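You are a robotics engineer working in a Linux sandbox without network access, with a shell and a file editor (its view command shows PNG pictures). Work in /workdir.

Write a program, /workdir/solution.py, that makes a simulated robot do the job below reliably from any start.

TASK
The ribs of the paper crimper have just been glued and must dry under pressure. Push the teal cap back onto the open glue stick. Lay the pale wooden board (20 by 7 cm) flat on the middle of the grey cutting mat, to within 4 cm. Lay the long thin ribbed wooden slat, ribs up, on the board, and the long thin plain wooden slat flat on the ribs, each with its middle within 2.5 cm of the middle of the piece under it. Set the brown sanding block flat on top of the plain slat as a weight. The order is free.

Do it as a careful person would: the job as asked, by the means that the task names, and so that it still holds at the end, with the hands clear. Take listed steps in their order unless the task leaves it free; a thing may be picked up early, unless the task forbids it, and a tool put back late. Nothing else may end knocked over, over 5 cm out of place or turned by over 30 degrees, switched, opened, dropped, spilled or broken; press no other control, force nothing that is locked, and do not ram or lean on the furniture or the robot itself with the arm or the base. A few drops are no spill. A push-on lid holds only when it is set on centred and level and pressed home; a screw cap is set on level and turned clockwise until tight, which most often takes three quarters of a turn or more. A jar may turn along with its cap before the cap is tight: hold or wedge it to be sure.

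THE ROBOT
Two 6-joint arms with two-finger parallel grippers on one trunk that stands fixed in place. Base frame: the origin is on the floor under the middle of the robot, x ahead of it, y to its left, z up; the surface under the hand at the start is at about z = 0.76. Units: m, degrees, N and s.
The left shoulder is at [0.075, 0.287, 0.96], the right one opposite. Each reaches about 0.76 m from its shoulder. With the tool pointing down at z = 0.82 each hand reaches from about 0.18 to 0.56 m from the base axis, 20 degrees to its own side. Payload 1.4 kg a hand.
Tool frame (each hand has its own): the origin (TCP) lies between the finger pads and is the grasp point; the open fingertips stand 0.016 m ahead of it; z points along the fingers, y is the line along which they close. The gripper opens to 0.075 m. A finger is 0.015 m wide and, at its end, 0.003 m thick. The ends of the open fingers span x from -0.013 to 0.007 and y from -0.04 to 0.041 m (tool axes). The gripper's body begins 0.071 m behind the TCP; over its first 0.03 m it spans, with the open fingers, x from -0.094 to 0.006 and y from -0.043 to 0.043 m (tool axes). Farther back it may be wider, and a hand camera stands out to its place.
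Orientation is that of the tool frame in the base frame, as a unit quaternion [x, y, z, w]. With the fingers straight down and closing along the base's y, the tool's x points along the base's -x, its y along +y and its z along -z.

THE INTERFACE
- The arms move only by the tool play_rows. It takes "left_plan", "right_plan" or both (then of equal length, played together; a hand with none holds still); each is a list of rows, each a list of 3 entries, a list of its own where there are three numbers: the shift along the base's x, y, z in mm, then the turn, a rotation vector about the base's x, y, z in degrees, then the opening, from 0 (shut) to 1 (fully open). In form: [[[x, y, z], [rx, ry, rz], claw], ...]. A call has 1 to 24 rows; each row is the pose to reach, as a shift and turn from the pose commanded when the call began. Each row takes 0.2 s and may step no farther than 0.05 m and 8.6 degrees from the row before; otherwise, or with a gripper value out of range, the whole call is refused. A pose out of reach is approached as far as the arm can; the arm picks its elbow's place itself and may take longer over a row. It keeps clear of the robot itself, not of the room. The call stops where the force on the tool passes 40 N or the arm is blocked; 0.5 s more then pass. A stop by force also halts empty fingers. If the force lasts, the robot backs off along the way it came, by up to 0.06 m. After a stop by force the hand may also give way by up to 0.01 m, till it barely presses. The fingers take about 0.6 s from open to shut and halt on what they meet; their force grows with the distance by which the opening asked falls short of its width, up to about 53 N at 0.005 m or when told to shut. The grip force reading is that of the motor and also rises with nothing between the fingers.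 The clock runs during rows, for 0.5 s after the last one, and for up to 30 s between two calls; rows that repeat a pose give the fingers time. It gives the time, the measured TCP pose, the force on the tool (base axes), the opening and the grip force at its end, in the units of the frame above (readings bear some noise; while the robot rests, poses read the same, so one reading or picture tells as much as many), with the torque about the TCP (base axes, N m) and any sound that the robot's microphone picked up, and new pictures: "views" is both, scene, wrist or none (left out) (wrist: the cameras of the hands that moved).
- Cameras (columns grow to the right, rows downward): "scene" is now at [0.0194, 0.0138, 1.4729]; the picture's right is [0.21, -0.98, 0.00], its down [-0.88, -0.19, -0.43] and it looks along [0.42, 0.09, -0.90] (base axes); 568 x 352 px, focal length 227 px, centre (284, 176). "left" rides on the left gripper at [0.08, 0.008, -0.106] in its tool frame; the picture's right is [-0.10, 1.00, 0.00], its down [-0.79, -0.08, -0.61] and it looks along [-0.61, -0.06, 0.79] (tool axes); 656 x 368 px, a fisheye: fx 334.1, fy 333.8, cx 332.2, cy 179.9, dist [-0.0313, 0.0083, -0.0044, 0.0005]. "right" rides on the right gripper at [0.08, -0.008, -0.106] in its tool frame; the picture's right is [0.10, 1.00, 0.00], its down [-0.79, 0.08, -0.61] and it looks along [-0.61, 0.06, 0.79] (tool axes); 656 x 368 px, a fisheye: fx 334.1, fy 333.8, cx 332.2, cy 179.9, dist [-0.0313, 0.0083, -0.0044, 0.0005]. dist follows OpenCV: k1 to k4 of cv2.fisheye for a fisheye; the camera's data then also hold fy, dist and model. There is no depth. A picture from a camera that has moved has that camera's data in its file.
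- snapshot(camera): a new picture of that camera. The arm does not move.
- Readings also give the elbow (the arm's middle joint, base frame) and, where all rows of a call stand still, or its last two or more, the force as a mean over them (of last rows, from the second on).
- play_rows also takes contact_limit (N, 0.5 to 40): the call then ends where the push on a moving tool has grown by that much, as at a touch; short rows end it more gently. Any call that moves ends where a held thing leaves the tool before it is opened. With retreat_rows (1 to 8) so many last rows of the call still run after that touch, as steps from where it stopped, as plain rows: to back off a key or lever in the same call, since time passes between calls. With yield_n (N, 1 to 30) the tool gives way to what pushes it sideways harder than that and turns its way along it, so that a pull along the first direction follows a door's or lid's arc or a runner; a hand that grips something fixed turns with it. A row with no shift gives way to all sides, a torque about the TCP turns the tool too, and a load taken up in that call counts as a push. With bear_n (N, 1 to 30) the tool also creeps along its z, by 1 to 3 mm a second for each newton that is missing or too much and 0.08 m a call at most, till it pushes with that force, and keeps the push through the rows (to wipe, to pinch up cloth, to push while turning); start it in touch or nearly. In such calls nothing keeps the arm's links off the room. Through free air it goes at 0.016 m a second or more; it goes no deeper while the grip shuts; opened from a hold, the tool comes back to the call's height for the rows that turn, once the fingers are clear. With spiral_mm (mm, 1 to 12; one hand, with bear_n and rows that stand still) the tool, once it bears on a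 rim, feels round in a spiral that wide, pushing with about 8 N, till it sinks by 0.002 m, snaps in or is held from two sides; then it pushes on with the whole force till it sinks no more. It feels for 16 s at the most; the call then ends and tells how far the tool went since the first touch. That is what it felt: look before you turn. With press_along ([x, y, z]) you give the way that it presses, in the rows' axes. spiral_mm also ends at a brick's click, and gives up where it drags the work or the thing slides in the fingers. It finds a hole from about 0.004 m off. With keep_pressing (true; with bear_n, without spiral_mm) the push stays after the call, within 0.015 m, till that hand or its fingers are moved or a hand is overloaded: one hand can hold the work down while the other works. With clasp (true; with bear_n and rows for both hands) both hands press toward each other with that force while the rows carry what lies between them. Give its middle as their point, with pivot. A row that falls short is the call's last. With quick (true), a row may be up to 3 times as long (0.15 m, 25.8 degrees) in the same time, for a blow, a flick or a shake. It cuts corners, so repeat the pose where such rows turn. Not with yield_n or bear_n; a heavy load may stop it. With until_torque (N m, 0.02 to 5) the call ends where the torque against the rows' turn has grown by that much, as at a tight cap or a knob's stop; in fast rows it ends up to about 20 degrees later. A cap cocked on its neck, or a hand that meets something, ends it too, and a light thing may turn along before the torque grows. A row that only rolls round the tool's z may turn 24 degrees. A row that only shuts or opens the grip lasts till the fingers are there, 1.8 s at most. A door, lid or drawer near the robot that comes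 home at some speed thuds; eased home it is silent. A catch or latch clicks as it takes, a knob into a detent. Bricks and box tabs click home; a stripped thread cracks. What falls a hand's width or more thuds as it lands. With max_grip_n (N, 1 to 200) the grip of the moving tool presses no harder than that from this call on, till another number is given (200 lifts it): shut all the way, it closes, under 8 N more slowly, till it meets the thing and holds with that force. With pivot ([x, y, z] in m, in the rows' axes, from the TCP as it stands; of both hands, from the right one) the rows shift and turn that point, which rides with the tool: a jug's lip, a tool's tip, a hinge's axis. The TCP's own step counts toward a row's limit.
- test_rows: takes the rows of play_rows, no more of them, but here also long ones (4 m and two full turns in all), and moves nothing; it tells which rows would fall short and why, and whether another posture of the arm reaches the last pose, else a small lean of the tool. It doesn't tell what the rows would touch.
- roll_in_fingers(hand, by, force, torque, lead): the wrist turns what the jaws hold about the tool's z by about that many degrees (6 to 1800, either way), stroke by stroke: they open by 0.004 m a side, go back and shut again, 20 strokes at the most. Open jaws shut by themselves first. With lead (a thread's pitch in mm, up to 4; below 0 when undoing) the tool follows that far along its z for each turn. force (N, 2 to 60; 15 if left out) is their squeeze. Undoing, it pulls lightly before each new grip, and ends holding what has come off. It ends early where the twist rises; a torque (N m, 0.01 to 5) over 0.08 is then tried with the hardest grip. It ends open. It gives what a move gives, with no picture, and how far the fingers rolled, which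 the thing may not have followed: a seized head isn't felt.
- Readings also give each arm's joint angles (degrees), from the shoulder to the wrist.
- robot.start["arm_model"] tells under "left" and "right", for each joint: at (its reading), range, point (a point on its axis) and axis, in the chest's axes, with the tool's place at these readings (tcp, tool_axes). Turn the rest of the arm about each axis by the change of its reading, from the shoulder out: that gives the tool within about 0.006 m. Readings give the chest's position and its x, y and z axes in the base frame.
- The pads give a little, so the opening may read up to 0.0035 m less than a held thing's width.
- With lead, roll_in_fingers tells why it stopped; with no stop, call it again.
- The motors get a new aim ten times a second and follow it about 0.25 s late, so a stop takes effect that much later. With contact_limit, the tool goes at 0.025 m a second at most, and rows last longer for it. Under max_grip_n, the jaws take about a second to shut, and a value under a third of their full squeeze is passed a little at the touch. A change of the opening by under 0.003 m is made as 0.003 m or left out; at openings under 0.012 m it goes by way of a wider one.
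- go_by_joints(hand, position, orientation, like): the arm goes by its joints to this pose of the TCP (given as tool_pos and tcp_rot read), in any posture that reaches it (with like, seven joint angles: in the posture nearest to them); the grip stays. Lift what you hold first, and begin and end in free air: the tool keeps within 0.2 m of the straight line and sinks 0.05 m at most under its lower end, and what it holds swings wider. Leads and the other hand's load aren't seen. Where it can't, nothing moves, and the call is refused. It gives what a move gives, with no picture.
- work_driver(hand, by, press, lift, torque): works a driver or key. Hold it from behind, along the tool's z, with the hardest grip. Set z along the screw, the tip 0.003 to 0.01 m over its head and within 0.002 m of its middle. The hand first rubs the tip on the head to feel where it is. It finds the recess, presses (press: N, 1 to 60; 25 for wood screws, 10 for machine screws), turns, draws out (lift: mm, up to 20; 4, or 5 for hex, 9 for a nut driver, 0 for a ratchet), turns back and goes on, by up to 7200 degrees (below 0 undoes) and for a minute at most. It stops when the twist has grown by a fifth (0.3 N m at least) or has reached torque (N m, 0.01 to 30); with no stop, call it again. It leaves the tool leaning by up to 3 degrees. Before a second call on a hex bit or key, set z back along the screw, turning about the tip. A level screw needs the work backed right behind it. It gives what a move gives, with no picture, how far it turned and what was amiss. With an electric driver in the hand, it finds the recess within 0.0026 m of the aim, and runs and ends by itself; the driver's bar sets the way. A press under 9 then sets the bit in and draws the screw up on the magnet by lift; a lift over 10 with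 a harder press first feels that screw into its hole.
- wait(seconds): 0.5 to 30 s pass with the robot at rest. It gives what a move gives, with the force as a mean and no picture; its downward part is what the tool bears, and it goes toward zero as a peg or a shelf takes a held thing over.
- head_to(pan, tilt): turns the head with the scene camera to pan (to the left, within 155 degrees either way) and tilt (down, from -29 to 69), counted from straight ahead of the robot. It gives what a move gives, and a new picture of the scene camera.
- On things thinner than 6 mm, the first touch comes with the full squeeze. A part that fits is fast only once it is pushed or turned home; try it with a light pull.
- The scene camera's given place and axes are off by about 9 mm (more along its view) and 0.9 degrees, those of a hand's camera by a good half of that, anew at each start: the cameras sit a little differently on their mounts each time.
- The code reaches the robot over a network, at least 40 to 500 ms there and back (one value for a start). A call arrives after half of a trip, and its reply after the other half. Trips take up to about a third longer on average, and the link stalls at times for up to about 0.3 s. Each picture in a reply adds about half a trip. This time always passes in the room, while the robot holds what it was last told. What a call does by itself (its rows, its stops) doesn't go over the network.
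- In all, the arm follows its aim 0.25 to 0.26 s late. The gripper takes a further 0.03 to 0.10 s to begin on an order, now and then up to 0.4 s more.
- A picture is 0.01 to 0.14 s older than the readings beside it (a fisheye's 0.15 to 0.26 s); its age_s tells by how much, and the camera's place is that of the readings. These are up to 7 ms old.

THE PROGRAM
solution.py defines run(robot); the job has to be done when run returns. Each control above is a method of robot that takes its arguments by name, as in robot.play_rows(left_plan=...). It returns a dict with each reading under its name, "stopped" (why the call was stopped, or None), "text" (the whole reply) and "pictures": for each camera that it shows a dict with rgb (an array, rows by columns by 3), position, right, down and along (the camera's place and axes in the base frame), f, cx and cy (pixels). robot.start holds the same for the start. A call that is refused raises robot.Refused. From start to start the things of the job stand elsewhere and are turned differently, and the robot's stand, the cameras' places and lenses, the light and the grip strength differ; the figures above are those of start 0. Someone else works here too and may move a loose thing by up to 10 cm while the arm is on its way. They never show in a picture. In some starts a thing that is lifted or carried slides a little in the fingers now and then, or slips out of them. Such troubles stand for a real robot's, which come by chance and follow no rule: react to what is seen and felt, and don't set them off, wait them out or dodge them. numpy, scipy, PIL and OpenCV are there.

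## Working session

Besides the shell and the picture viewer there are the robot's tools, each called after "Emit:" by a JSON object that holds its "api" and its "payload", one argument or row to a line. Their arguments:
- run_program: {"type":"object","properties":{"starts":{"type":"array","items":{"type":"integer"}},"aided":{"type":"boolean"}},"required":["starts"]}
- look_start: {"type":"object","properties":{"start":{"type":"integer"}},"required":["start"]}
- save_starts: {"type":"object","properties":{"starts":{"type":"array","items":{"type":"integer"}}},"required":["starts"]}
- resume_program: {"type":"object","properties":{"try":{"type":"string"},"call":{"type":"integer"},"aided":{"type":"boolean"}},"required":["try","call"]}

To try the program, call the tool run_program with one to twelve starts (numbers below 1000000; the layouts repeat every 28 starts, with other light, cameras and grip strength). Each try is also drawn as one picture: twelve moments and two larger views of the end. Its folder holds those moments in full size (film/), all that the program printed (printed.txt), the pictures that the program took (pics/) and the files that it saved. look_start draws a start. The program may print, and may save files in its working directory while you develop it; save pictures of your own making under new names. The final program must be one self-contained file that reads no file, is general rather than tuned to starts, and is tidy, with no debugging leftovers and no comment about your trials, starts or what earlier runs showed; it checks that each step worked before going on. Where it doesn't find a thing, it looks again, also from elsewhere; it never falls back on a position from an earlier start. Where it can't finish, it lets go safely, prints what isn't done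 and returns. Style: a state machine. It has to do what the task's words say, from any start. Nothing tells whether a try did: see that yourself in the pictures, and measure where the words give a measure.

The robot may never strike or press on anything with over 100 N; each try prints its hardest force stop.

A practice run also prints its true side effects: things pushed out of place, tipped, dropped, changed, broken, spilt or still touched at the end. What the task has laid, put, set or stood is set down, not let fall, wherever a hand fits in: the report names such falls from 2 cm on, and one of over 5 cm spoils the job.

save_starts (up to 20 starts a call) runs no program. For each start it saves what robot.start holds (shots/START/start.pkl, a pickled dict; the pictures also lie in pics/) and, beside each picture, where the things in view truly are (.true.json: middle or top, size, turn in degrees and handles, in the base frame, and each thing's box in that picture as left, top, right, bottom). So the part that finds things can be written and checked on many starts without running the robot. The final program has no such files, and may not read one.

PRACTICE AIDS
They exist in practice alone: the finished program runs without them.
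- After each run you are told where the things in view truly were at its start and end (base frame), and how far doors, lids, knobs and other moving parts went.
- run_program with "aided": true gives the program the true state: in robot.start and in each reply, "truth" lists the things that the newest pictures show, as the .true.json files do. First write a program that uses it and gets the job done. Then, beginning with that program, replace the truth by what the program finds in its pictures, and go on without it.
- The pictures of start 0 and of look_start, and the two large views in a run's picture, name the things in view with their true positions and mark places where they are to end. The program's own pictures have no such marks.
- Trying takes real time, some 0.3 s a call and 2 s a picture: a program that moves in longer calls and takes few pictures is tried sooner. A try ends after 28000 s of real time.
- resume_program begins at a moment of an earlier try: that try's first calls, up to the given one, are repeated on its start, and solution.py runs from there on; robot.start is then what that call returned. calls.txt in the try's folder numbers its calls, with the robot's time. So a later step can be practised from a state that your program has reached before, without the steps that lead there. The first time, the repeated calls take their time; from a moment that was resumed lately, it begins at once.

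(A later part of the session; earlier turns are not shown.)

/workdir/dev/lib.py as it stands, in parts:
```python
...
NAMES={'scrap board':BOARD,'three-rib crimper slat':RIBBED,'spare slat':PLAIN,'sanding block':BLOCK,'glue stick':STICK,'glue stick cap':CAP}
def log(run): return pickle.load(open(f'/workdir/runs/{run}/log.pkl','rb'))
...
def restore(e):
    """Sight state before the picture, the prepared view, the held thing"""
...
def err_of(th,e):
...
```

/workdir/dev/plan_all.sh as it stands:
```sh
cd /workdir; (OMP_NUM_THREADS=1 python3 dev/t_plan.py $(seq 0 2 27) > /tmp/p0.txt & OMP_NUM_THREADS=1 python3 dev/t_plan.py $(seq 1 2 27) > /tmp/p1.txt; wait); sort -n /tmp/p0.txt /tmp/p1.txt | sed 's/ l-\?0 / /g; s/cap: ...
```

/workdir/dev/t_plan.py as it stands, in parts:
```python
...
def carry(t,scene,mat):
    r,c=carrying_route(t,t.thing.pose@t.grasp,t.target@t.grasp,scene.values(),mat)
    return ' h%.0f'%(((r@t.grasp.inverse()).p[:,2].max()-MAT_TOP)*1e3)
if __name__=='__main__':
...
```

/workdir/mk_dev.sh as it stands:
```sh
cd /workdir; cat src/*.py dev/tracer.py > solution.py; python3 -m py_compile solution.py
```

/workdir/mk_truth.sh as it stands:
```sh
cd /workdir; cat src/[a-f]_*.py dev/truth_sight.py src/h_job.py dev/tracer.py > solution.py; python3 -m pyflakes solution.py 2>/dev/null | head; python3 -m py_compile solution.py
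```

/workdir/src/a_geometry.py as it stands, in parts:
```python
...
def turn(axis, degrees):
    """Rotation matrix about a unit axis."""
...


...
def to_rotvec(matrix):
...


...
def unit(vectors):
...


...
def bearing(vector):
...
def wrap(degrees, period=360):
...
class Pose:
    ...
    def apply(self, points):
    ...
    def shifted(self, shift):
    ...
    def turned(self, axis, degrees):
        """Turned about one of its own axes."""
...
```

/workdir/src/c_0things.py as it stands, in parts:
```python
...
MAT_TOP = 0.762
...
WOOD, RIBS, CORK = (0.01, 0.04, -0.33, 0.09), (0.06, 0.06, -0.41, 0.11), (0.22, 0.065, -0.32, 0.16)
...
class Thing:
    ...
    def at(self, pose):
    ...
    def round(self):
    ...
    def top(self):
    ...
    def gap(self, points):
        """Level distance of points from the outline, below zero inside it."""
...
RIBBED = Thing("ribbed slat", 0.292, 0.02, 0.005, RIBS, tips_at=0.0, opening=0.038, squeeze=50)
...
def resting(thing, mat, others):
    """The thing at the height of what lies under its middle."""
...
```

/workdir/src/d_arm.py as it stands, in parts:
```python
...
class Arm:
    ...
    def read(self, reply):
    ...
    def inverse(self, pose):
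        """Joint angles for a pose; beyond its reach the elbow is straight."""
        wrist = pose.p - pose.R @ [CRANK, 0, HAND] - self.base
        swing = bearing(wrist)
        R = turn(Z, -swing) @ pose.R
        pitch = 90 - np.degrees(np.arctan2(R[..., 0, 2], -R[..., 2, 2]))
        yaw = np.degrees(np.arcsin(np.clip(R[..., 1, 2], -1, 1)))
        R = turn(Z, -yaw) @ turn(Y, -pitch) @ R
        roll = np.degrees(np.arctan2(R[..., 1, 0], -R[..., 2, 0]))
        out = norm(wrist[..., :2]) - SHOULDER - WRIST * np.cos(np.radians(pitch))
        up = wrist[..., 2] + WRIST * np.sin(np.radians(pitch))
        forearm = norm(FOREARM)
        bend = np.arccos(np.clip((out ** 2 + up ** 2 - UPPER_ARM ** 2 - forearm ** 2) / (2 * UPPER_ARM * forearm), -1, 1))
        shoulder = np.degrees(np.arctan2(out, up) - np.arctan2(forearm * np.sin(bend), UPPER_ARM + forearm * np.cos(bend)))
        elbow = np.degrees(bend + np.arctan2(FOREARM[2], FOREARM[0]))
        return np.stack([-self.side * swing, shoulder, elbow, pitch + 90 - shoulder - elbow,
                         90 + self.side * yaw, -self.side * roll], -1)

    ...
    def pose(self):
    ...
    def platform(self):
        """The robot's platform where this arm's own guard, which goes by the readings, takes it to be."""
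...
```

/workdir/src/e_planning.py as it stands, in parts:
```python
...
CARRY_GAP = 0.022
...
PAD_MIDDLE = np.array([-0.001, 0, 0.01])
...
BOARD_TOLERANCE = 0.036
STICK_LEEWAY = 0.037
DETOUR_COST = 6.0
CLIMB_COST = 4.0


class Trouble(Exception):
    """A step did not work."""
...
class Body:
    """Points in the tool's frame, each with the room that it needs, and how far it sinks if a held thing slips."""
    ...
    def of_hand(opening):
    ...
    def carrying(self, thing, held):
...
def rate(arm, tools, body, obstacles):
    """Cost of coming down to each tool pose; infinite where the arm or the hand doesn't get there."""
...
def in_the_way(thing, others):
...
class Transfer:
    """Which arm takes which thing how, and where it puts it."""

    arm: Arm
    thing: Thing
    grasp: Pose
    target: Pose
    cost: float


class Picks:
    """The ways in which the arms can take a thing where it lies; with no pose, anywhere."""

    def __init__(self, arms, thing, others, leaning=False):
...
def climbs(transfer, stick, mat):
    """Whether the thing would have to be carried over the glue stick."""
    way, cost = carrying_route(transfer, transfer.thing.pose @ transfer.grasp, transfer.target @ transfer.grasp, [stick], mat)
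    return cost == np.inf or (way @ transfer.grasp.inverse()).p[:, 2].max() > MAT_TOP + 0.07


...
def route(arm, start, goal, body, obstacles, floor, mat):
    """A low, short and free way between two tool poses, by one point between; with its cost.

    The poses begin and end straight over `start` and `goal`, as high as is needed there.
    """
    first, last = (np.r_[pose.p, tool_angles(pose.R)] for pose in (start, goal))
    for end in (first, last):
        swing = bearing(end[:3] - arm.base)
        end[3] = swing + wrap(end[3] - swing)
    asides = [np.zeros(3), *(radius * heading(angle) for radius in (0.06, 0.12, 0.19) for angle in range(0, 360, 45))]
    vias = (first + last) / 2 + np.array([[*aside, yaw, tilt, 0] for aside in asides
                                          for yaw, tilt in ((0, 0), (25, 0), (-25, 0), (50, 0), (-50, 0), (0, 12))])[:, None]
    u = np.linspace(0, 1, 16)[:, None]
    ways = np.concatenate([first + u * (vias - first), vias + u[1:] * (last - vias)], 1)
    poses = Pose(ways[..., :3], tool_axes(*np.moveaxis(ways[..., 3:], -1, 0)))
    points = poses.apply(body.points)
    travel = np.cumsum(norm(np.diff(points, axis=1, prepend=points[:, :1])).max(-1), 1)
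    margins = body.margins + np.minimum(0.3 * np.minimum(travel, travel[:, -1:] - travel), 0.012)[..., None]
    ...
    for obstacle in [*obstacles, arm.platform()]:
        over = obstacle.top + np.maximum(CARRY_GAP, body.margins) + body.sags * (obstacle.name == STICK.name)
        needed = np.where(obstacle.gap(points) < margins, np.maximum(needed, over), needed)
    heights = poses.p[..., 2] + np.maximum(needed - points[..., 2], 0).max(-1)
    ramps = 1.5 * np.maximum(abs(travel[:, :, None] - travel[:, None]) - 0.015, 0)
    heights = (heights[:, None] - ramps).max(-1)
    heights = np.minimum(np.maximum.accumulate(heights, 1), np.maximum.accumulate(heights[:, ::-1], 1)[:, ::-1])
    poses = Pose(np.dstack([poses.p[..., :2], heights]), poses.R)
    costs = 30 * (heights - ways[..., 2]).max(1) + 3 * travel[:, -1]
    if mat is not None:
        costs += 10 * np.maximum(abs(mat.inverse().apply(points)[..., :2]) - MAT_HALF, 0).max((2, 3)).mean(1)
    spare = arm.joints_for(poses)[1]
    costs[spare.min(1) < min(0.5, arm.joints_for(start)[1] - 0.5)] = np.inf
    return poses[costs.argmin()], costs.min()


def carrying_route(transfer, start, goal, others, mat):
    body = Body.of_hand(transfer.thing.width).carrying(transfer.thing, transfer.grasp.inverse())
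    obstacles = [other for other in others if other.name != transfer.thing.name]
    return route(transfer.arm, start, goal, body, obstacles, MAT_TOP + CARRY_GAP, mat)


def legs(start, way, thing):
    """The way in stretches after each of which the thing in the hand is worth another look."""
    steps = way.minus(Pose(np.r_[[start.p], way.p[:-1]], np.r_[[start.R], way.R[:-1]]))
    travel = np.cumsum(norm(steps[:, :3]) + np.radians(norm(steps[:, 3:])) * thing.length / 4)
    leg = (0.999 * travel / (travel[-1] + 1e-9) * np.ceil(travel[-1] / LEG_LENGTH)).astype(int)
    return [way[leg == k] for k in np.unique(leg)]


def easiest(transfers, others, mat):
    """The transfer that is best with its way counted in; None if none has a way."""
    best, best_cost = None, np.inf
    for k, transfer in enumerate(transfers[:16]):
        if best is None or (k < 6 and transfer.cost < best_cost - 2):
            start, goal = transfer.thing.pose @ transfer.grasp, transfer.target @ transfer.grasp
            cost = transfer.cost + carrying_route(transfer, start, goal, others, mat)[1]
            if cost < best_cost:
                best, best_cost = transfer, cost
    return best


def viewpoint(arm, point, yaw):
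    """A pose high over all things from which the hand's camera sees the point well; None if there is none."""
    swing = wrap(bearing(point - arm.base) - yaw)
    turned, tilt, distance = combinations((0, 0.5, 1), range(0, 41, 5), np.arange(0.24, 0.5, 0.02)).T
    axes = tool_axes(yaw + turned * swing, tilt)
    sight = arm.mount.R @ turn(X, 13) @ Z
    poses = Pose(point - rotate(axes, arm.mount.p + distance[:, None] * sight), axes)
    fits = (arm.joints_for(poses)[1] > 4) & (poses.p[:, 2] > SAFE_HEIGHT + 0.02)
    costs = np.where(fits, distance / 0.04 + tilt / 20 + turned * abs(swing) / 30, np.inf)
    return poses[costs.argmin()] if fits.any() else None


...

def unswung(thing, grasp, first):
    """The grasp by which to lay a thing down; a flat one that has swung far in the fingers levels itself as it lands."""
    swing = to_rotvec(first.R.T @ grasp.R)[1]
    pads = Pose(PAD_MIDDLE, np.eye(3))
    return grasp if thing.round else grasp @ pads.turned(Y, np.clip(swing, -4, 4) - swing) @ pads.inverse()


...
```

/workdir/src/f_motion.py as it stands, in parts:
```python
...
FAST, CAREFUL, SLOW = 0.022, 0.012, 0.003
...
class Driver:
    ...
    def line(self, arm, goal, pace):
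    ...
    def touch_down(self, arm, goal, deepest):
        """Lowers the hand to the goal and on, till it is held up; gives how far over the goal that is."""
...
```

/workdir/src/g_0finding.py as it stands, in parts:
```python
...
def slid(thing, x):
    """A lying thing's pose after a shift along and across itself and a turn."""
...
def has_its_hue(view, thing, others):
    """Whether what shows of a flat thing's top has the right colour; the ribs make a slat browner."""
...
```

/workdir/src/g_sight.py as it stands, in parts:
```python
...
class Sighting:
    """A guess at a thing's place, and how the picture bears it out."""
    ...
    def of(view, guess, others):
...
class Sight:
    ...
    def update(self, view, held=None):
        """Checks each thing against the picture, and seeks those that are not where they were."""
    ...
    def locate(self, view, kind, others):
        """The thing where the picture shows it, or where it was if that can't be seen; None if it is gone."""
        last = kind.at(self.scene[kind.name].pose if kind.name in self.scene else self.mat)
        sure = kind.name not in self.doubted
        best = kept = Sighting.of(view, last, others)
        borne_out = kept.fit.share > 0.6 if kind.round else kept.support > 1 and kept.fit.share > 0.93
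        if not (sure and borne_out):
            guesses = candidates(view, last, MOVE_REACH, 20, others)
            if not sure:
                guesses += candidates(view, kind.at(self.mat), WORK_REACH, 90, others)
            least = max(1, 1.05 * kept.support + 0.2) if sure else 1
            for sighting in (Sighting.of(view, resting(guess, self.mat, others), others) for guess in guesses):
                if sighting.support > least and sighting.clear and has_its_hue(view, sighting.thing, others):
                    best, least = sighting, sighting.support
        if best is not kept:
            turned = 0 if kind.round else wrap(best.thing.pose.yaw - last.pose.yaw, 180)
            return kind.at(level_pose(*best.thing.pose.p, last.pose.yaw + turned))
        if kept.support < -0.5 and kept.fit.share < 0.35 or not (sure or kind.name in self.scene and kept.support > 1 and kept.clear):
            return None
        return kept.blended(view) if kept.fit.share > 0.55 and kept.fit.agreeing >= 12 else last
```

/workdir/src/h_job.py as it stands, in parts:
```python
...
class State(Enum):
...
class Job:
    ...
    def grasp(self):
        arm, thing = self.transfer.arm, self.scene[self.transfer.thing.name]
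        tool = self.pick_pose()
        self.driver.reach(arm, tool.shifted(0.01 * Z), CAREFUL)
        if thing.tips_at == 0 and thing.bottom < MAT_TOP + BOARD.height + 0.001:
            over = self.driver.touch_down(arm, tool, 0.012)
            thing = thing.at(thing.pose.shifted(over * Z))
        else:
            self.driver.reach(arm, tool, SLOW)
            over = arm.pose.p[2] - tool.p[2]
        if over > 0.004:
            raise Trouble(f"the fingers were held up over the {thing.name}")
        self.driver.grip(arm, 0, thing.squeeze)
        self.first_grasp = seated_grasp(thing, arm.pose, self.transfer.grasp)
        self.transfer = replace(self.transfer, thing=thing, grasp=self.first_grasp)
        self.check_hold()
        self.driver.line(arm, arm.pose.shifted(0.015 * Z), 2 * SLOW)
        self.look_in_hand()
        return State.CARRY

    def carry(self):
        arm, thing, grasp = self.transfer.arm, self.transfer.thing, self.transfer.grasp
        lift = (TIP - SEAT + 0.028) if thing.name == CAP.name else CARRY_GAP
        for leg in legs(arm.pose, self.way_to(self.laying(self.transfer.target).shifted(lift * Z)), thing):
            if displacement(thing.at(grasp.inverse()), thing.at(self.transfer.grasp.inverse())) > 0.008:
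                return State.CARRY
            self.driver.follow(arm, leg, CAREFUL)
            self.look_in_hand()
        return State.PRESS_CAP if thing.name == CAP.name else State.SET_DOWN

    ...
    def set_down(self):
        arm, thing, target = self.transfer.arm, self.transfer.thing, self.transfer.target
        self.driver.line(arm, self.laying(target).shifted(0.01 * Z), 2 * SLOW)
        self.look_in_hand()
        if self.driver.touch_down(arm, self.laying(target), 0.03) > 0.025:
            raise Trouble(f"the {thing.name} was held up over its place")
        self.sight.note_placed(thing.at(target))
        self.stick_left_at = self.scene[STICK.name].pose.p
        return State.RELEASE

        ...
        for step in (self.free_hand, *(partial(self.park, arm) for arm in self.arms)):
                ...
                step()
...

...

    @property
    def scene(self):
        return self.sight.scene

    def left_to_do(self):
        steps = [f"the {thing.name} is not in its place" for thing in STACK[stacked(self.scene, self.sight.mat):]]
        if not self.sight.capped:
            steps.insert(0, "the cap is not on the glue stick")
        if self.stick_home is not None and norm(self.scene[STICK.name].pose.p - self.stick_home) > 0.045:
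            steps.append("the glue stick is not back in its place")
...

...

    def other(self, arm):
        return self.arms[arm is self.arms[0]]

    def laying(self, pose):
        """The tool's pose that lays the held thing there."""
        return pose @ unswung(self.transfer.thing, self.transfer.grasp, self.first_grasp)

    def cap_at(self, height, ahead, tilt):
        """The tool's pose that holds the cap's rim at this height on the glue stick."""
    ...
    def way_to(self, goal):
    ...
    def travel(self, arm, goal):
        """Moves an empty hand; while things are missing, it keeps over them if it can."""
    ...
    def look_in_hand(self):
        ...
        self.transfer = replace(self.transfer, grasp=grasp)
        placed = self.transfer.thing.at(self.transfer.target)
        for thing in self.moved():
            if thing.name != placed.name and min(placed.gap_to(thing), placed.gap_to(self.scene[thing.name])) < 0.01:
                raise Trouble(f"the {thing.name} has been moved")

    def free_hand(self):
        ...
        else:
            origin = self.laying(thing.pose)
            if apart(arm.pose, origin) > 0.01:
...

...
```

```bash
cd /workdir && python3 - <<'E'
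def sub(p,a,b):
    s=open(p).read(); assert s.count(a)==1,(p,a,s.count(a)); open(p,'w').write(s.replace(a,b))
p='src/e_planning.py'
sub(p,'''STICK_LEEWAY = 0.037
''','''STICK_LEEWAY = 0.037
OVERHANG_ROOM = 0.025
MOST_SWING = 8
''')
sub(p,'''    way, cost = carrying_route(transfer, transfer.thing.pose @ transfer.grasp, transfer.target @ transfer.grasp, [stick], mat)
''','''    way, cost = whole_route(transfer, [stick], mat)
''')
sub(p,'''    costs = 30 * (heights - ways[..., 2]).max(1) + 3 * travel[:, -1]
''','''    costs = 30 * (heights - ways[..., 2]).max(1) + 3 * travel[:, -1] + (vias[:, 0, 4] - vias[0, 0, 4]) / 30
''')
sub(p,'''def carrying_route(transfer, start, goal, others, mat):
    body = Body.of_hand(transfer.thing.width).carrying(transfer.thing, transfer.grasp.inverse())
    obstacles = [other for other in others if other.name != transfer.thing.name]
    return route(transfer.arm, start, goal, body, obstacles, MAT_TOP + CARRY_GAP, mat)
''','''def carrying_route(transfer, start, goal, others, mat):
    obstacles = [other for other in others if other.name != transfer.thing.name]
    return route(transfer.arm, start, goal, transfer.body, obstacles, MAT_TOP + CARRY_GAP, mat)


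def drawing_out(transfer, others):
    """The level shift that takes the thing from under the platform, which overhangs the table."""
    thing, arm = transfer.thing, transfer.arm
    along = thing.pose.R[:, 0] * np.sign(thing.pose.R[0, 0])
    shifts = np.array([distance * way for distance in np.arange(0, 0.15, 0.01) for way in (along, unit(along + X), X)])
    poses = thing.pose.shifted(shifts)[:]
    clear = arm.platform().gap(poses.apply(thing.corners)).min(-1) > OVERHANG_ROOM
    if not clear[0]:
        clear &= rate(arm, poses @ transfer.grasp, transfer.body, in_the_way(thing, others)) < np.inf
    return shifts[clear.argmax()]


def whole_route(transfer, others, mat):
    start = transfer.thing.pose.shifted(drawing_out(transfer, others))
    return carrying_route(transfer, start @ transfer.grasp, transfer.target @ transfer.grasp, others, mat)
''')
sub(p,'''            start, goal = transfer.thing.pose @ transfer.grasp, transfer.target @ transfer.grasp
            cost = transfer.cost + carrying_route(transfer, start, goal, others, mat)[1]
''','''            cost = transfer.cost + whole_route(transfer, others, mat)[1]
''')
sub(p,'''    target: Pose
    cost: float
''','''    target: Pose
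    cost: float

    @property
    def body(self):
        return Body.of_hand(self.thing.width).carrying(self.thing, self.grasp.inverse())
''')
sub(p,'''def unswung(thing, grasp, first):
    """The grasp by which to lay a thing down; a flat one that has swung far in the fingers levels itself as it lands."""
    swing = to_rotvec(first.R.T @ grasp.R)[1]
    pads = Pose(PAD_MIDDLE, np.eye(3))
    return grasp if thing.round else grasp @ pads.turned(Y, np.clip(swing, -4, 4) - swing) @ pads.inverse()
''','''def swing(thing, grasp, first):
    """How far a flat thing has turned between the pads since it was first grasped."""
    return 0.0 if thing.round else to_rotvec(first.R.T @ grasp.R)[1]


def unswung(thing, grasp, first):
    """The grasp that a thing which has swung comes back to as it lands on a bare top."""
    pads = Pose(PAD_MIDDLE, np.eye(3))
    return grasp @ pads.turned(Y, -swing(thing, grasp, first)) @ pads.inverse()
''')
sub(p,"        swing = bearing(end[:3] - arm.base)\n        end[3] = swing + wrap(end[3] - swing)\n","        facing = bearing(end[:3] - arm.base)\n        end[3] = facing + wrap(end[3] - facing)\n")
sub(p,'''    swing = wrap(bearing(point - arm.base) - yaw)
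''','''    to_face = wrap(bearing(point - arm.base) - yaw)
''')
sub(p,"yaw + turned * swing","yaw + turned * to_face")
sub(p,"turned * abs(swing) / 30","turned * abs(to_face) / 30")
sub('src/d_arm.py','''        swing = bearing(wrist)
        R = turn(Z, -swing) @ pose.R''','''        facing = bearing(wrist)
        R = turn(Z, -facing) @ pose.R''')
sub('src/d_arm.py',"[-self.side * swing,","[-self.side * facing,")
p='src/h_job.py'
sub(p,'''        self.driver.line(arm, arm.pose.shifted(0.015 * Z), 2 * SLOW)
        self.look_in_hand()
        return State.CARRY
''','''        self.driver.line(arm, arm.pose.shifted(0.015 * Z), 2 * SLOW)
        shift = drawing_out(self.transfer, self.scene.values())
        if shift.any():
            self.driver.line(arm, arm.pose.shifted(shift), 2 * SLOW)
            self.transfer = replace(self.transfer, thing=thing.at(thing.pose.shifted(shift)))
        self.look_in_hand()
        return State.CARRY
''')
sub(p,"self.way_to(self.laying(self.transfer.target).shifted(lift * Z))","self.way_to(self.place_pose().shifted(lift * Z))")
sub(p,"self.laying(target).shifted(0.01 * Z)","self.place_pose().shifted(0.01 * Z)")
sub(p,"self.driver.touch_down(arm, self.laying(target), 0.03)","self.driver.touch_down(arm, self.place_pose(), 0.03)")
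sub(p,'''    def laying(self, pose):
        """The tool's pose that lays the held thing there."""
        return pose @ unswung(self.transfer.thing, self.transfer.grasp, self.first_grasp)

''','')
sub(p,'''    def other(self, arm):''','''    def place_pose(self):
        return self.transfer.target @ self.transfer.grasp

    def other(self, arm):''')
sub(p,"origin = self.laying(thing.pose)","origin = thing.pose @ unswung(thing, self.transfer.grasp, self.first_grasp)")
sub(p,'''        placed = self.transfer.thing.at(self.transfer.target)
''','''        placed = self.transfer.thing.at(self.transfer.target)
        if abs(swing(placed, grasp, self.first_grasp)) > MOST_SWING:
            raise Trouble(f"the {placed.name} has swung in the fingers")
''')
p='src/g_sight.py'
sub(p,'''    @property
    def clear(self):
        """Whether most of the outline shows, with an end, without which it might lie anywhere along its length."""
        along = np.sqrt(np.linalg.inv(self.fit.information + np.eye(3))[0, 0])
        return along < 0.004 and self.fit.share > (0.55 if self.guess.hue is CORK else 0.73)
''','''    @property
    def shows_end(self):
        """Without an end in sight, the thing might lie anywhere along its length."""
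        return np.linalg.inv(self.fit.information + np.eye(3))[0, 0] < 0.004 ** 2

    @property
    def clear(self):
        return self.shows_end and self.fit.share > (0.55 if self.guess.hue is CORK else 0.73)
''')
sub(p,'''            least = max(1, 1.05 * kept.support + 0.2) if sure else 1
            for sighting in (Sighting.of(view, resting(guess, self.mat, others), others) for guess in guesses):
                if sighting.support > least and sighting.clear and has_its_hue(view, sighting.thing, others):
                    best, least = sighting, sighting.support
''','''            least = max(enough, 1.05 * kept.support + 0.2) if sure else enough
            for sighting in (Sighting.of(view, resting(guess, self.mat, others), others) for guess in guesses):
                clear = sighting.clear
                if sure and kind.slat and not sighting.shows_end and sighting.support > 0:
                    abreast = slid(sighting.thing, (sighting.thing.pose.inverse().apply(last.pose.p)[0], 0, 0))
                    sighting = Sighting.of(view, resting(kind.at(abreast), self.mat, others), others)
                    clear = sighting.fit.share > 0.9
                if sighting.support > least and clear and has_its_hue(view, sighting.thing, others):
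                    best, least = sighting, sighting.support
''')
sub(p,'''        best = kept = Sighting.of(view, last, others)
''','''        enough = 0.7 if kind is RIBBED else 1
        best = kept = Sighting.of(view, last, others)
''')
sub(p,"kept.support > 1 and kept.clear","kept.support > enough and kept.clear")
s=open('dev/t_plan.py').read().replace("carrying_route(t,t.thing.pose@t.grasp,t.target@t.grasp,scene.values(),mat)","whole_route(t,scene.values(),mat); d=drawing_out(t,scene.values())").replace("return ' h%.0f'%","return (' d%s'%(d[:2]*1e3).round() if d.any() else '')+' h%.0f'%")
open('dev/t_plan.py','w').write(s)
E
cat > dev/t_update.py <<'E'
# t_update.py runs... : replays update on every log entry, reports things that are wrong afterwards
exec(open('/workdir/dev/lib.py').read())
for run in sys.argv[1:]:
    L=log(run); out=[]
    for k,e in enumerate(L):
        if 'cutting mat' not in e['T']: continue
        S,v,held=restore(e); before=dict(S.scene); d0=set(S.doubted); S.update(v,held)
        for n,t in S.scene.items():
            if held and n==held.name or not any(NAMES[q].name==n and q in e['T'] for q in NAMES): continue
            er=err_of(t,e); bad=(abs(er[:4])>[10,6,3.5,3]).any()
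            was=n in before and (abs(err_of(before[n],e)[:4])>[10,6,3.5,3]).any()
            if n in S.doubted:
                if n not in d0: out.append(f'{k}{e["cam"][0]} {n[:6]} doubted'+('(right)' if was else '(WRONGLY)'))
            elif bad and not was: out.append(f'{k}{e["cam"][0]} {n[:6]} SPOILT {er.round()}')
            elif was and not bad and n not in d0: out.append(f'{k}{e["cam"][0]} {n[:6]} fixed')
    print(run,len(L),'; '.join(out),flush=True)
E
export OMP_NUM_THREADS=1; python3 dev/t_plan.py 13 23 27 5 9 > /tmp/p0.txt & python3 dev/t_update.py 020_start41; wait; cat /tmp/p0.txt
```

```text
020_start41 110 58l ribbed doubted(right); 63l plain  fixed; 98l ribbed doubted(right); 99l ribbed fixed; 100l ribbed fixed; 109s ribbed fixed
13 cap:r t14 l0 o-3 c0.2 | [yaw 30 off 0 31s] | *park sanding:l t14 l0 o-3 c0.9 h22 | board:r t14 l0 o-3 c0.1 h22 | ribbed :r t35 l0 o-80 c2.1 h34 | plain s:l t20 l0 o-19 c0.2 d[55. 23.] h58 | sanding:l t14 l0 o-3 c0.0 h42 54s
23 cap:r t-0 l0 o-0 c0.7 | [yaw 0 off 0 24s] | board:r t20 l0 o-4 c0.2 h22 | ribbed :r t30 l0 o-50 c1.1 h34 | plain s:r t20 l0 o40 c0.6 d[30.  0.] h52 | sanding:l t20 l0 o-4 c0.2 h42 40s
27 cap:r t20 l0 o-1 c0.2 | [yaw -40 off 14 70s] | *park sanding:l t14 l0 o-3 c0.8 h22 | board:r t14 l0 o-3 c0.2 h22 | ribbed :r t35 l0 o-125 c3.8 h34 | plain s:l t14 l0 o-3 c0.3 d[18.  8.] h39 | sanding:l t14 l0 o-3 c0.1 h42 91s
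5 cap:l t-0 l0 o-0 c0.9 | [yaw -30 off 0 22s] | board:r t14 l0 o-3 c0.1 h22 | ribbed :r t25 l0 o-35 c0.7 h42 | plain s:l t14 l0 o-18 c0.1 d[28. 11.] h39 | sanding:l t25 l0 o-5 c0.4 h42 38s
9 cap:r t-0 l0 o-0 c0.7 | [yaw -10 off 0 21s] | board:r t25 l0 o-5 c0.4 h22 | ribbed :r t45 l0 o-126 c4.7 h34 | plain s:l t20 l0 o10 c0.4 d[14. 14.] h52 | sanding:l t25 l0 o-5 c0.6 h42 36s
```

```bash
cd /workdir && sh mk_dev.sh && (OMP_NUM_THREADS=1 nohup python3 dev/t_update.py $(ls runs | grep '^020\|^018') > /tmp/upd.txt 2>&1 &)
```

```text
(no output)
```

Emit:
{"api": "run_program", "payload": {
  "starts": [41,50,51,52,53,54,55,61,65,69],
  "aided": true
}}

```text
start 41: the program ran to its end; ended at 628 s after 272 calls; force stops 0; side effects: none; picture: runs/021_start41/film.png
truly, at the start (base frame, m): glue stick middle [0.349, 0.069, 0.806], turned -72.0 degrees; scrap board middle [0.388, -0.141, 0.768], turned -15.0 degrees; cutting mat top [0.446, 0.019, 0.762], turned -45.0 degrees; three-rib crimper slat middle [0.704, -0.146, 0.762], turned 45.0 degrees; spare slat middle [0.245, 0.104, 0.762], turned 45.0 degrees; sanding block middle [0.469, 0.089, 0.777], turned 142.0 degrees; glue stick cap middle [0.262, -0.021, 0.774], turned -45.0 degrees; cutting mat middle [0.446, 0.019, 0.761], turned -45.0 degrees; pen button middle [0.576, -0.409, 0.767], slid to -0.0 (shut 0.0, open 0.005); ballpoint pen middle [0.63, -0.37, 0.768], turned -144.0 degrees
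truly, at the end (base frame, m): glue stick middle [0.349, 0.069, 0.806], turned -72.0 degrees; scrap board middle [0.445, 0.019, 0.768], turned 31.0 degrees; three-rib crimper slat middle [0.446, 0.021, 0.776], turned 30.0 degrees; spare slat middle [0.448, 0.021, 0.78], turned -150.0 degrees; sanding block middle [0.446, 0.02, 0.797], turned -150.0 degrees; pen button middle [0.576, -0.409, 0.767], slid to -0.0 (shut 0.0, open 0.005); glue stick cap middle [0.349, 0.069, 0.844], turned -105.0 degrees; finished prop bag middle [0.601, 0.531, 0.783]
truly, parts that move: pen button slides from 0 (shut) to 5 (open) mm: -0 at the start, -0 to -0 on the way, -0 at the end; spring clamp arm turns from 0 (shut) to 36 (open) degrees: -0 at the start, -0 to -0 on the way, -0 at the end; spring clamp arm turns from 0 (shut) to 36 (open) degrees: -0 at the start, -0 to -0 on the way, -0 at the end; spring clamp arm turns from 0 (shut) to 36 (open) degrees: -0 at the start, -0 to -0 on the way, -0 at the end
Done: the cap is on, and the board, both slats and the block are stacked on the mat.

start 50: the program ran to its end; ended at 475 s after 212 calls; force stops 0; side effects: none; picture: runs/021_start50/film.png
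truly, at the start (base frame, m): glue stick middle [0.367, 0.04, 0.806], turned 39.0 degrees; scrap board middle [0.422, -0.132, 0.768], turned -9.0 degrees; cutting mat top [0.482, -0.017, 0.762], turned -45.0 degrees; three-rib crimper slat middle [0.727, -0.1, 0.762], turned 45.0 degrees; spare slat middle [0.371, 0.202, 0.762], turned 45.0 degrees; sanding block middle [0.459, 0.117, 0.777], turned -15.0 degrees; glue stick cap middle [0.297, -0.057, 0.774], turned -45.0 degrees; cutting mat middle [0.482, -0.017, 0.761], turned -45.0 degrees
truly, at the end (base frame, m): glue stick middle [0.367, 0.041, 0.806], turned 40.0 degrees; scrap board middle [0.481, -0.017, 0.768], turned 21.0 degrees; three-rib crimper slat middle [0.484, -0.014, 0.776], turned 22.0 degrees; spare slat middle [0.484, -0.014, 0.78], turned 21.0 degrees; sanding block middle [0.481, -0.014, 0.797], turned 22.0 degrees; glue stick cap middle [0.367, 0.041, 0.844], turned -104.0 degrees; pen button middle [0.612, -0.445, 0.767], slid to -0.0 (shut 0.0, open 0.005)
truly, parts that move: pen button slides from 0 (shut) to 5 (open) mm: -0 at the start, -0 to -0 on the way, -0 at the end; spring clamp arm turns from 0 (shut) to 36 (open) degrees: -0 at the start, -0 to -0 on the way, -0 at the end; spring clamp arm turns from 0 (shut) to 36 (open) degrees: -0 at the start, -0 to -0 on the way, -0 at the end; spring clamp arm turns from 0 (shut) to 36 (open) degrees: -0 at the start, -0 to -0 on the way, -0 at the end
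Done: the cap is on, and the board, both slats and the block are stacked on the mat.

start 51: the program ran to its end; ended at 544 s after 236 calls; force stops 0; side effects: none; picture: runs/021_start51/film.png
truly, at the start (base frame, m): glue stick middle [0.242, -0.045, 0.806], turned -30.0 degrees; scrap board middle [0.549, -0.113, 0.768], turned 49.0 degrees; cutting mat top [0.482, -0.017, 0.762], turned -45.0 degrees; three-rib crimper slat middle [0.665, -0.264, 0.762], turned 45.0 degrees; spare slat middle [0.269, 0.12, 0.762], turned 45.0 degrees; sanding block middle [0.53, 0.108, 0.777], turned -77.0 degrees; glue stick cap middle [0.297, -0.057, 0.774], turned -45.0 degrees; cutting mat middle [0.482, -0.017, 0.761], turned -45.0 degrees; pen button middle [0.612, -0.445, 0.767], slid to -0.0 (shut 0.0, open 0.005); ballpoint pen middle [0.665, -0.406, 0.768], turned -144.0 degrees
truly, at the end (base frame, m): glue stick middle [0.242, -0.046, 0.806], turned -30.0 degrees; scrap board middle [0.481, -0.018, 0.768], turned -11.0 degrees; cutting mat top [0.482, -0.017, 0.762], turned -45.0 degrees; three-rib crimper slat middle [0.483, -0.016, 0.776], turned -11.0 degrees; spare slat middle [0.485, -0.019, 0.78], turned 169.0 degrees; sanding block middle [0.482, -0.017, 0.797], turned -11.0 degrees; glue stick cap middle [0.242, -0.046, 0.844], turned 1.0 degrees; finished prop bag middle [0.637, 0.495, 0.783]
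truly, parts that move: pen button slides from 0 (shut) to 5 (open) mm: -0 at the start, -0 to -0 on the way, -0 at the end; spring clamp arm turns from 0 (shut) to 36 (open) degrees: -0 at the start, -0 to -0 on the way, -0 at the end; spring clamp arm turns from 0 (shut) to 36 (open) degrees: -0 at the start, -0 to -0 on the way, -0 at the end; spring clamp arm turns from 0 (shut) to 36 (open) degrees: -0 at the start, -0 to -0 on the way, -0 at the end
Done: the cap is on, and the board, both slats and the block are stacked on the mat.

start 52: the program ran to its end; ended at 466 s after 234 calls; force stops 0; side effects: none; picture: runs/021_start52/film.png
truly, at the start (base frame, m): glue stick middle [0.303, 0.073, 0.806], turned 106.0 degrees; scrap board middle [0.452, -0.104, 0.768], turned -86.0 degrees; cutting mat top [0.446, 0.019, 0.762], turned -45.0 degrees; three-rib crimper slat middle [0.581, -0.194, 0.762], turned 45.0 degrees; spare slat middle [0.38, 0.231, 0.762], turned 45.0 degrees; sanding block middle [0.431, 0.099, 0.777], turned -144.0 degrees; glue stick cap middle [0.262, -0.021, 0.774], turned -45.0 degrees; cutting mat middle [0.446, 0.019, 0.761], turned -45.0 degrees
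truly, at the end (base frame, m): glue stick middle [0.304, 0.073, 0.806], turned 106.0 degrees; scrap board middle [0.443, 0.011, 0.768], turned -160.0 degrees; three-rib crimper slat middle [0.443, 0.01, 0.776], turned 20.0 degrees; spare slat middle [0.443, 0.01, 0.78], turned 20.0 degrees; sanding block middle [0.441, 0.008, 0.797], turned -160.0 degrees; glue stick cap middle [0.304, 0.073, 0.844], turned -101.0 degrees; pen button middle [0.576, -0.409, 0.767], slid to -0.0 (shut 0.0, open 0.005)
truly, parts that move: pen button slides from 0 (shut) to 5 (open) mm: -0 at the start, -0 to -0 on the way, -0 at the end; spring clamp arm turns from 0 (shut) to 36 (open) degrees: -0 at the start, -0 to -0 on the way, -0 at the end; spring clamp arm turns from 0 (shut) to 36 (open) degrees: -0 at the start, -0 to -0 on the way, -0 at the end; spring clamp arm turns from 0 (shut) to 36 (open) degrees: -0 at the start, -0 to -0 on the way, -0 at the end
Done: the cap is on, and the board, both slats and the block are stacked on the mat.

start 53: the program ran to its end; ended at 616 s after 249 calls; force stops 0; side effects: none; picture: runs/021_start53/film.png
truly, at the start (base frame, m): glue stick middle [0.48, -0.098, 0.806], turned -66.0 degrees; scrap board middle [0.384, -0.218, 0.768], turned 87.0 degrees; cutting mat top [0.482, -0.087, 0.762], turned -45.0 degrees; three-rib crimper slat middle [0.664, -0.231, 0.762], turned 45.0 degrees; spare slat middle [0.401, 0.127, 0.762], turned 45.0 degrees; sanding block middle [0.527, 0.127, 0.777], turned 57.0 degrees; glue stick cap middle [0.297, -0.127, 0.774], turned -45.0 degrees; cutting mat middle [0.482, -0.087, 0.761], turned -45.0 degrees
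truly, at the end (base frame, m): glue stick middle [0.469, -0.133, 0.806], turned -61.0 degrees; scrap board middle [0.462, -0.075, 0.768], turned -19.0 degrees; cutting mat top [0.482, -0.087, 0.762], turned -45.0 degrees; three-rib crimper slat middle [0.465, -0.072, 0.776], turned -19.0 degrees; spare slat middle [0.463, -0.072, 0.78], turned -19.0 degrees; sanding block middle [0.464, -0.074, 0.797], turned -19.0 degrees; glue stick cap middle [0.469, -0.133, 0.844], turned -99.0 degrees; cutting mat middle [0.482, -0.087, 0.761], turned -45.0 degrees
truly, parts that move: pen button slides from 0 (shut) to 5 (open) mm: -0 at the start, -0 to -0 on the way, -0 at the end; spring clamp arm turns from 0 (shut) to 36 (open) degrees: -0 at the start, -0 to -0 on the way, -0 at the end; spring clamp arm turns from 0 (shut) to 36 (open) degrees: -0 at the start, -0 to -0 on the way, -0 at the end; spring clamp arm turns from 0 (shut) to 36 (open) degrees: -0 at the start, -0 to -0 on the way, -0 at the end
Done: the cap is on, and the board, both slats and the block are stacked on the mat.

start 54: the program ran to its end; ended at 472 s after 214 calls; force stops 0; side effects: none; picture: runs/021_start54/film.png
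truly, at the start (base frame, m): glue stick middle [0.508, 0.059, 0.806], turned -134.0 degrees; scrap board middle [0.492, -0.066, 0.768], turned 111.0 degrees; cutting mat top [0.482, -0.017, 0.762], turned -45.0 degrees; three-rib crimper slat middle [0.687, -0.148, 0.762], turned 45.0 degrees; spare slat middle [0.44, 0.25, 0.762], turned 45.0 degrees; sanding block middle [0.608, 0.109, 0.777], turned 96.0 degrees; glue stick cap middle [0.297, -0.056, 0.774], turned -45.0 degrees; cutting mat middle [0.482, -0.017, 0.761], turned -45.0 degrees
truly, at the end (base frame, m): glue stick middle [0.509, 0.059, 0.806], turned -134.0 degrees; scrap board middle [0.462, -0.035, 0.768], turned -180.0 degrees; three-rib crimper slat middle [0.461, -0.034, 0.776], turned 1.0 degrees; spare slat middle [0.463, -0.034, 0.78], turned 2.0 degrees; sanding block middle [0.46, -0.04, 0.797], turned -178.0 degrees
truly, parts that move: pen button slides from 0 (shut) to 5 (open) mm: -0 at the start, -0 to -0 on the way, -0 at the end; spring clamp arm turns from 0 (shut) to 36 (open) degrees: -0 at the start, -0 to -0 on the way, -0 at the end; spring clamp arm turns from 0 (shut) to 36 (open) degrees: -0 at the start, -0 to -0 on the way, -0 at the end; spring clamp arm turns from 0 (shut) to 36 (open) degrees: -0 at the start, -0 to -0 on the way, -0 at the end
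Done: the cap is on, and the board, both slats and the block are stacked on the mat.

start 55: the program ran to its end; ended at 1316 s after 359 calls; force stops 0; side effects: none; picture: runs/021_start55/film.png
truly, at the start (base frame, m): glue stick middle [0.349, 0.006, 0.806], turned 163.0 degrees; scrap board middle [0.479, -0.122, 0.768], turned 72.0 degrees; cutting mat top [0.482, -0.017, 0.762], turned -45.0 degrees; three-rib crimper slat middle [0.743, -0.203, 0.762], turned 45.0 degrees; spare slat middle [0.283, 0.192, 0.762], turned 45.0 degrees; sanding block middle [0.462, 0.075, 0.777], turned -67.0 degrees; glue stick cap middle [0.297, -0.057, 0.774], turned -45.0 degrees; cutting mat middle [0.482, -0.017, 0.761], turned -45.0 degrees; ballpoint pen middle [0.665, -0.406, 0.768], turned -144.0 degrees
truly, at the end (base frame, m): glue stick middle [0.349, 0.007, 0.806], turned 163.0 degrees; scrap board middle [0.483, -0.028, 0.768], turned 20.0 degrees; cutting mat top [0.482, -0.017, 0.762], turned -45.0 degrees; three-rib crimper slat middle [0.484, -0.028, 0.776], turned 20.0 degrees; spare slat middle [0.283, 0.192, 0.762], turned 45.0 degrees; sanding block middle [0.462, 0.075, 0.777], turned -67.0 degrees; glue stick cap middle [0.349, 0.007, 0.844], turned -75.0 degrees
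truly, parts that move: pen button slides from 0 (shut) to 5 (open) mm: -0 at the start, -0 to -0 on the way, -0 at the end; spring clamp arm turns from 0 (shut) to 36 (open) degrees: -0 at the start, -0 to -0 on the way, -0 at the end; spring clamp arm turns from 0 (shut) to 36 (open) degrees: -0 at the start, -0 to -0 on the way, -0 at the end; spring clamp arm turns from 0 (shut) to 36 (open) degrees: -0 at the start, -0 to -0 on the way, -0 at the end
Not done: the plain slat is not in its place; the sanding block is not in its place

start 61: the program ran to its end; ended at 515 s after 239 calls; force stops 0; side effects: none; picture: runs/021_start61/film.png
truly, at the start (base frame, m): glue stick middle [0.346, -0.028, 0.806], turned 134.0 degrees; scrap board middle [0.411, -0.186, 0.768], turned -43.0 degrees; cutting mat top [0.482, -0.017, 0.762], turned -45.0 degrees; three-rib crimper slat middle [0.645, -0.19, 0.762], turned 45.0 degrees; spare slat middle [0.273, 0.106, 0.762], turned 45.0 degrees; sanding block middle [0.583, 0.091, 0.777], turned 158.0 degrees; glue stick cap middle [0.297, -0.057, 0.774], turned -45.0 degrees; cutting mat middle [0.482, -0.017, 0.761], turned -45.0 degrees; ballpoint pen middle [0.665, -0.406, 0.768], turned -144.0 degrees
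truly, at the end (base frame, m): glue stick middle [0.346, -0.027, 0.806], turned 134.0 degrees; scrap board middle [0.481, -0.017, 0.768], turned -29.0 degrees; cutting mat top [0.482, -0.017, 0.762], turned -45.0 degrees; three-rib crimper slat middle [0.484, -0.015, 0.776], turned -28.0 degrees; spare slat middle [0.487, -0.018, 0.78], turned 151.0 degrees; sanding block middle [0.486, -0.016, 0.797], turned 152.0 degrees; glue stick cap middle [0.346, -0.027, 0.844], turned -45.0 degrees
truly, parts that move: pen button slides from 0 (shut) to 5 (open) mm: -0 at the start, -0 to -0 on the way, -0 at the end; spring clamp arm turns from 0 (shut) to 36 (open) degrees: -0 at the start, -0 to -0 on the way, -0 at the end; spring clamp arm turns from 0 (shut) to 36 (open) degrees: -0 at the start, -0 to -0 on the way, -0 at the end; spring clamp arm turns from 0 (shut) to 36 (open) degrees: -0 at the start, -0 to -0 on the way, -0 at the end
Done: the cap is on, and the board, both slats and the block are stacked on the mat.

start 65: the program ran to its end; ended at 437 s after 214 calls; force stops 0; side effects: none; picture: runs/021_start65/film.png
truly, at the start (base frame, m): glue stick middle [0.321, -0.075, 0.806], turned -129.0 degrees; scrap board middle [0.456, -0.144, 0.768], turned -141.0 degrees; cutting mat top [0.517, 0.019, 0.762], turned -45.0 degrees; three-rib crimper slat middle [0.771, -0.112, 0.762], turned 45.0 degrees; spare slat middle [0.286, 0.138, 0.762], turned 45.0 degrees; sanding block middle [0.578, 0.12, 0.777], turned 102.0 degrees; glue stick cap middle [0.332, -0.021, 0.774], turned -45.0 degrees; cutting mat middle [0.517, 0.019, 0.761], turned -45.0 degrees; ballpoint pen middle [0.7, -0.371, 0.768], turned -144.0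 degrees
truly, at the end (base frame, m): glue stick middle [0.321, -0.075, 0.806], turned -129.0 degrees; scrap board middle [0.516, 0.019, 0.768], turned 172.0 degrees; cutting mat top [0.517, 0.019, 0.762], turned -45.0 degrees; three-rib crimper slat middle [0.518, 0.02, 0.776], turned -8.0 degrees; spare slat middle [0.519, 0.019, 0.78], turned -8.0 degrees; sanding block middle [0.52, 0.017, 0.797], turned 172.0 degrees; glue stick cap middle [0.321, -0.075, 0.844], turned -59.0 degrees
truly, parts that move: pen button slides from 0 (shut) to 5 (open) mm: -0 at the start, -0 to -0 on the way, -0 at the end; spring clamp arm turns from 0 (shut) to 36 (open) degrees: -0 at the start, -0 to -0 on the way, -0 at the end; spring clamp arm turns from 0 (shut) to 36 (open) degrees: -0 at the start, -0 to -0 on the way, -0 at the end; spring clamp arm turns from 0 (shut) to 36 (open) degrees: -0 at the start, -0 to -0 on the way, -0 at the end
Done: the cap is on, and the board, both slats and the block are stacked on the mat.

start 69: the program ran to its end; ended at 726 s after 307 calls; force stops 0; side effects: none; picture: runs/021_start69/film.png
truly, at the start (base frame, m): glue stick middle [0.349, 0.069, 0.806], turned -72.0 degrees; scrap board middle [0.388, -0.141, 0.768], turned -15.0 degrees; cutting mat top [0.446, 0.019, 0.762], turned -45.0 degrees; three-rib crimper slat middle [0.704, -0.146, 0.762], turned 45.0 degrees; spare slat middle [0.245, 0.104, 0.762], turned 45.0 degrees; sanding block middle [0.469, 0.089, 0.777], turned 142.0 degrees; glue stick cap middle [0.262, -0.021, 0.774], turned -45.0 degrees; cutting mat middle [0.446, 0.019, 0.761], turned -45.0 degrees
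truly, at the end (base frame, m): glue stick middle [0.349, 0.07, 0.806], turned -73.0 degrees; scrap board middle [0.445, 0.019, 0.768], turned 30.0 degrees; three-rib crimper slat middle [0.445, 0.021, 0.776], turned 30.0 degrees; spare slat middle [0.449, 0.021, 0.78], turned -150.0 degrees; sanding block middle [0.45, 0.019, 0.797], turned -150.0 degrees; glue stick cap middle [0.349, 0.07, 0.844], turned -76.0 degrees; pen button middle [0.576, -0.409, 0.767], slid to -0.0 (shut 0.0, open 0.005)
truly, parts that move: pen button slides from 0 (shut) to 5 (open) mm: -0 at the start, -0 to -0 on the way, -0 at the end; spring clamp arm turns from 0 (shut) to 36 (open) degrees: -0 at the start, -0 to -0 on the way, -0 at the end; spring clamp arm turns from 0 (shut) to 36 (open) degrees: -0 at the start, -0 to -0 on the way, -0 at the end; spring clamp arm turns from 0 (shut) to 36 (open) degrees: -0 at the start, -0 to -0 on the way, -0 at the end
GRASP: the right arm was stopped: stopped in row 4 (right hand): the held thing left the tool; the commanded pose is now the measured one
CARRY: the right arm was stopped: stopped in row 9 (right hand): the held thing left the tool; the commanded pose is now the measured one
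Done: the cap is on, and the board, both slats and the block are stacked on the mat.
```

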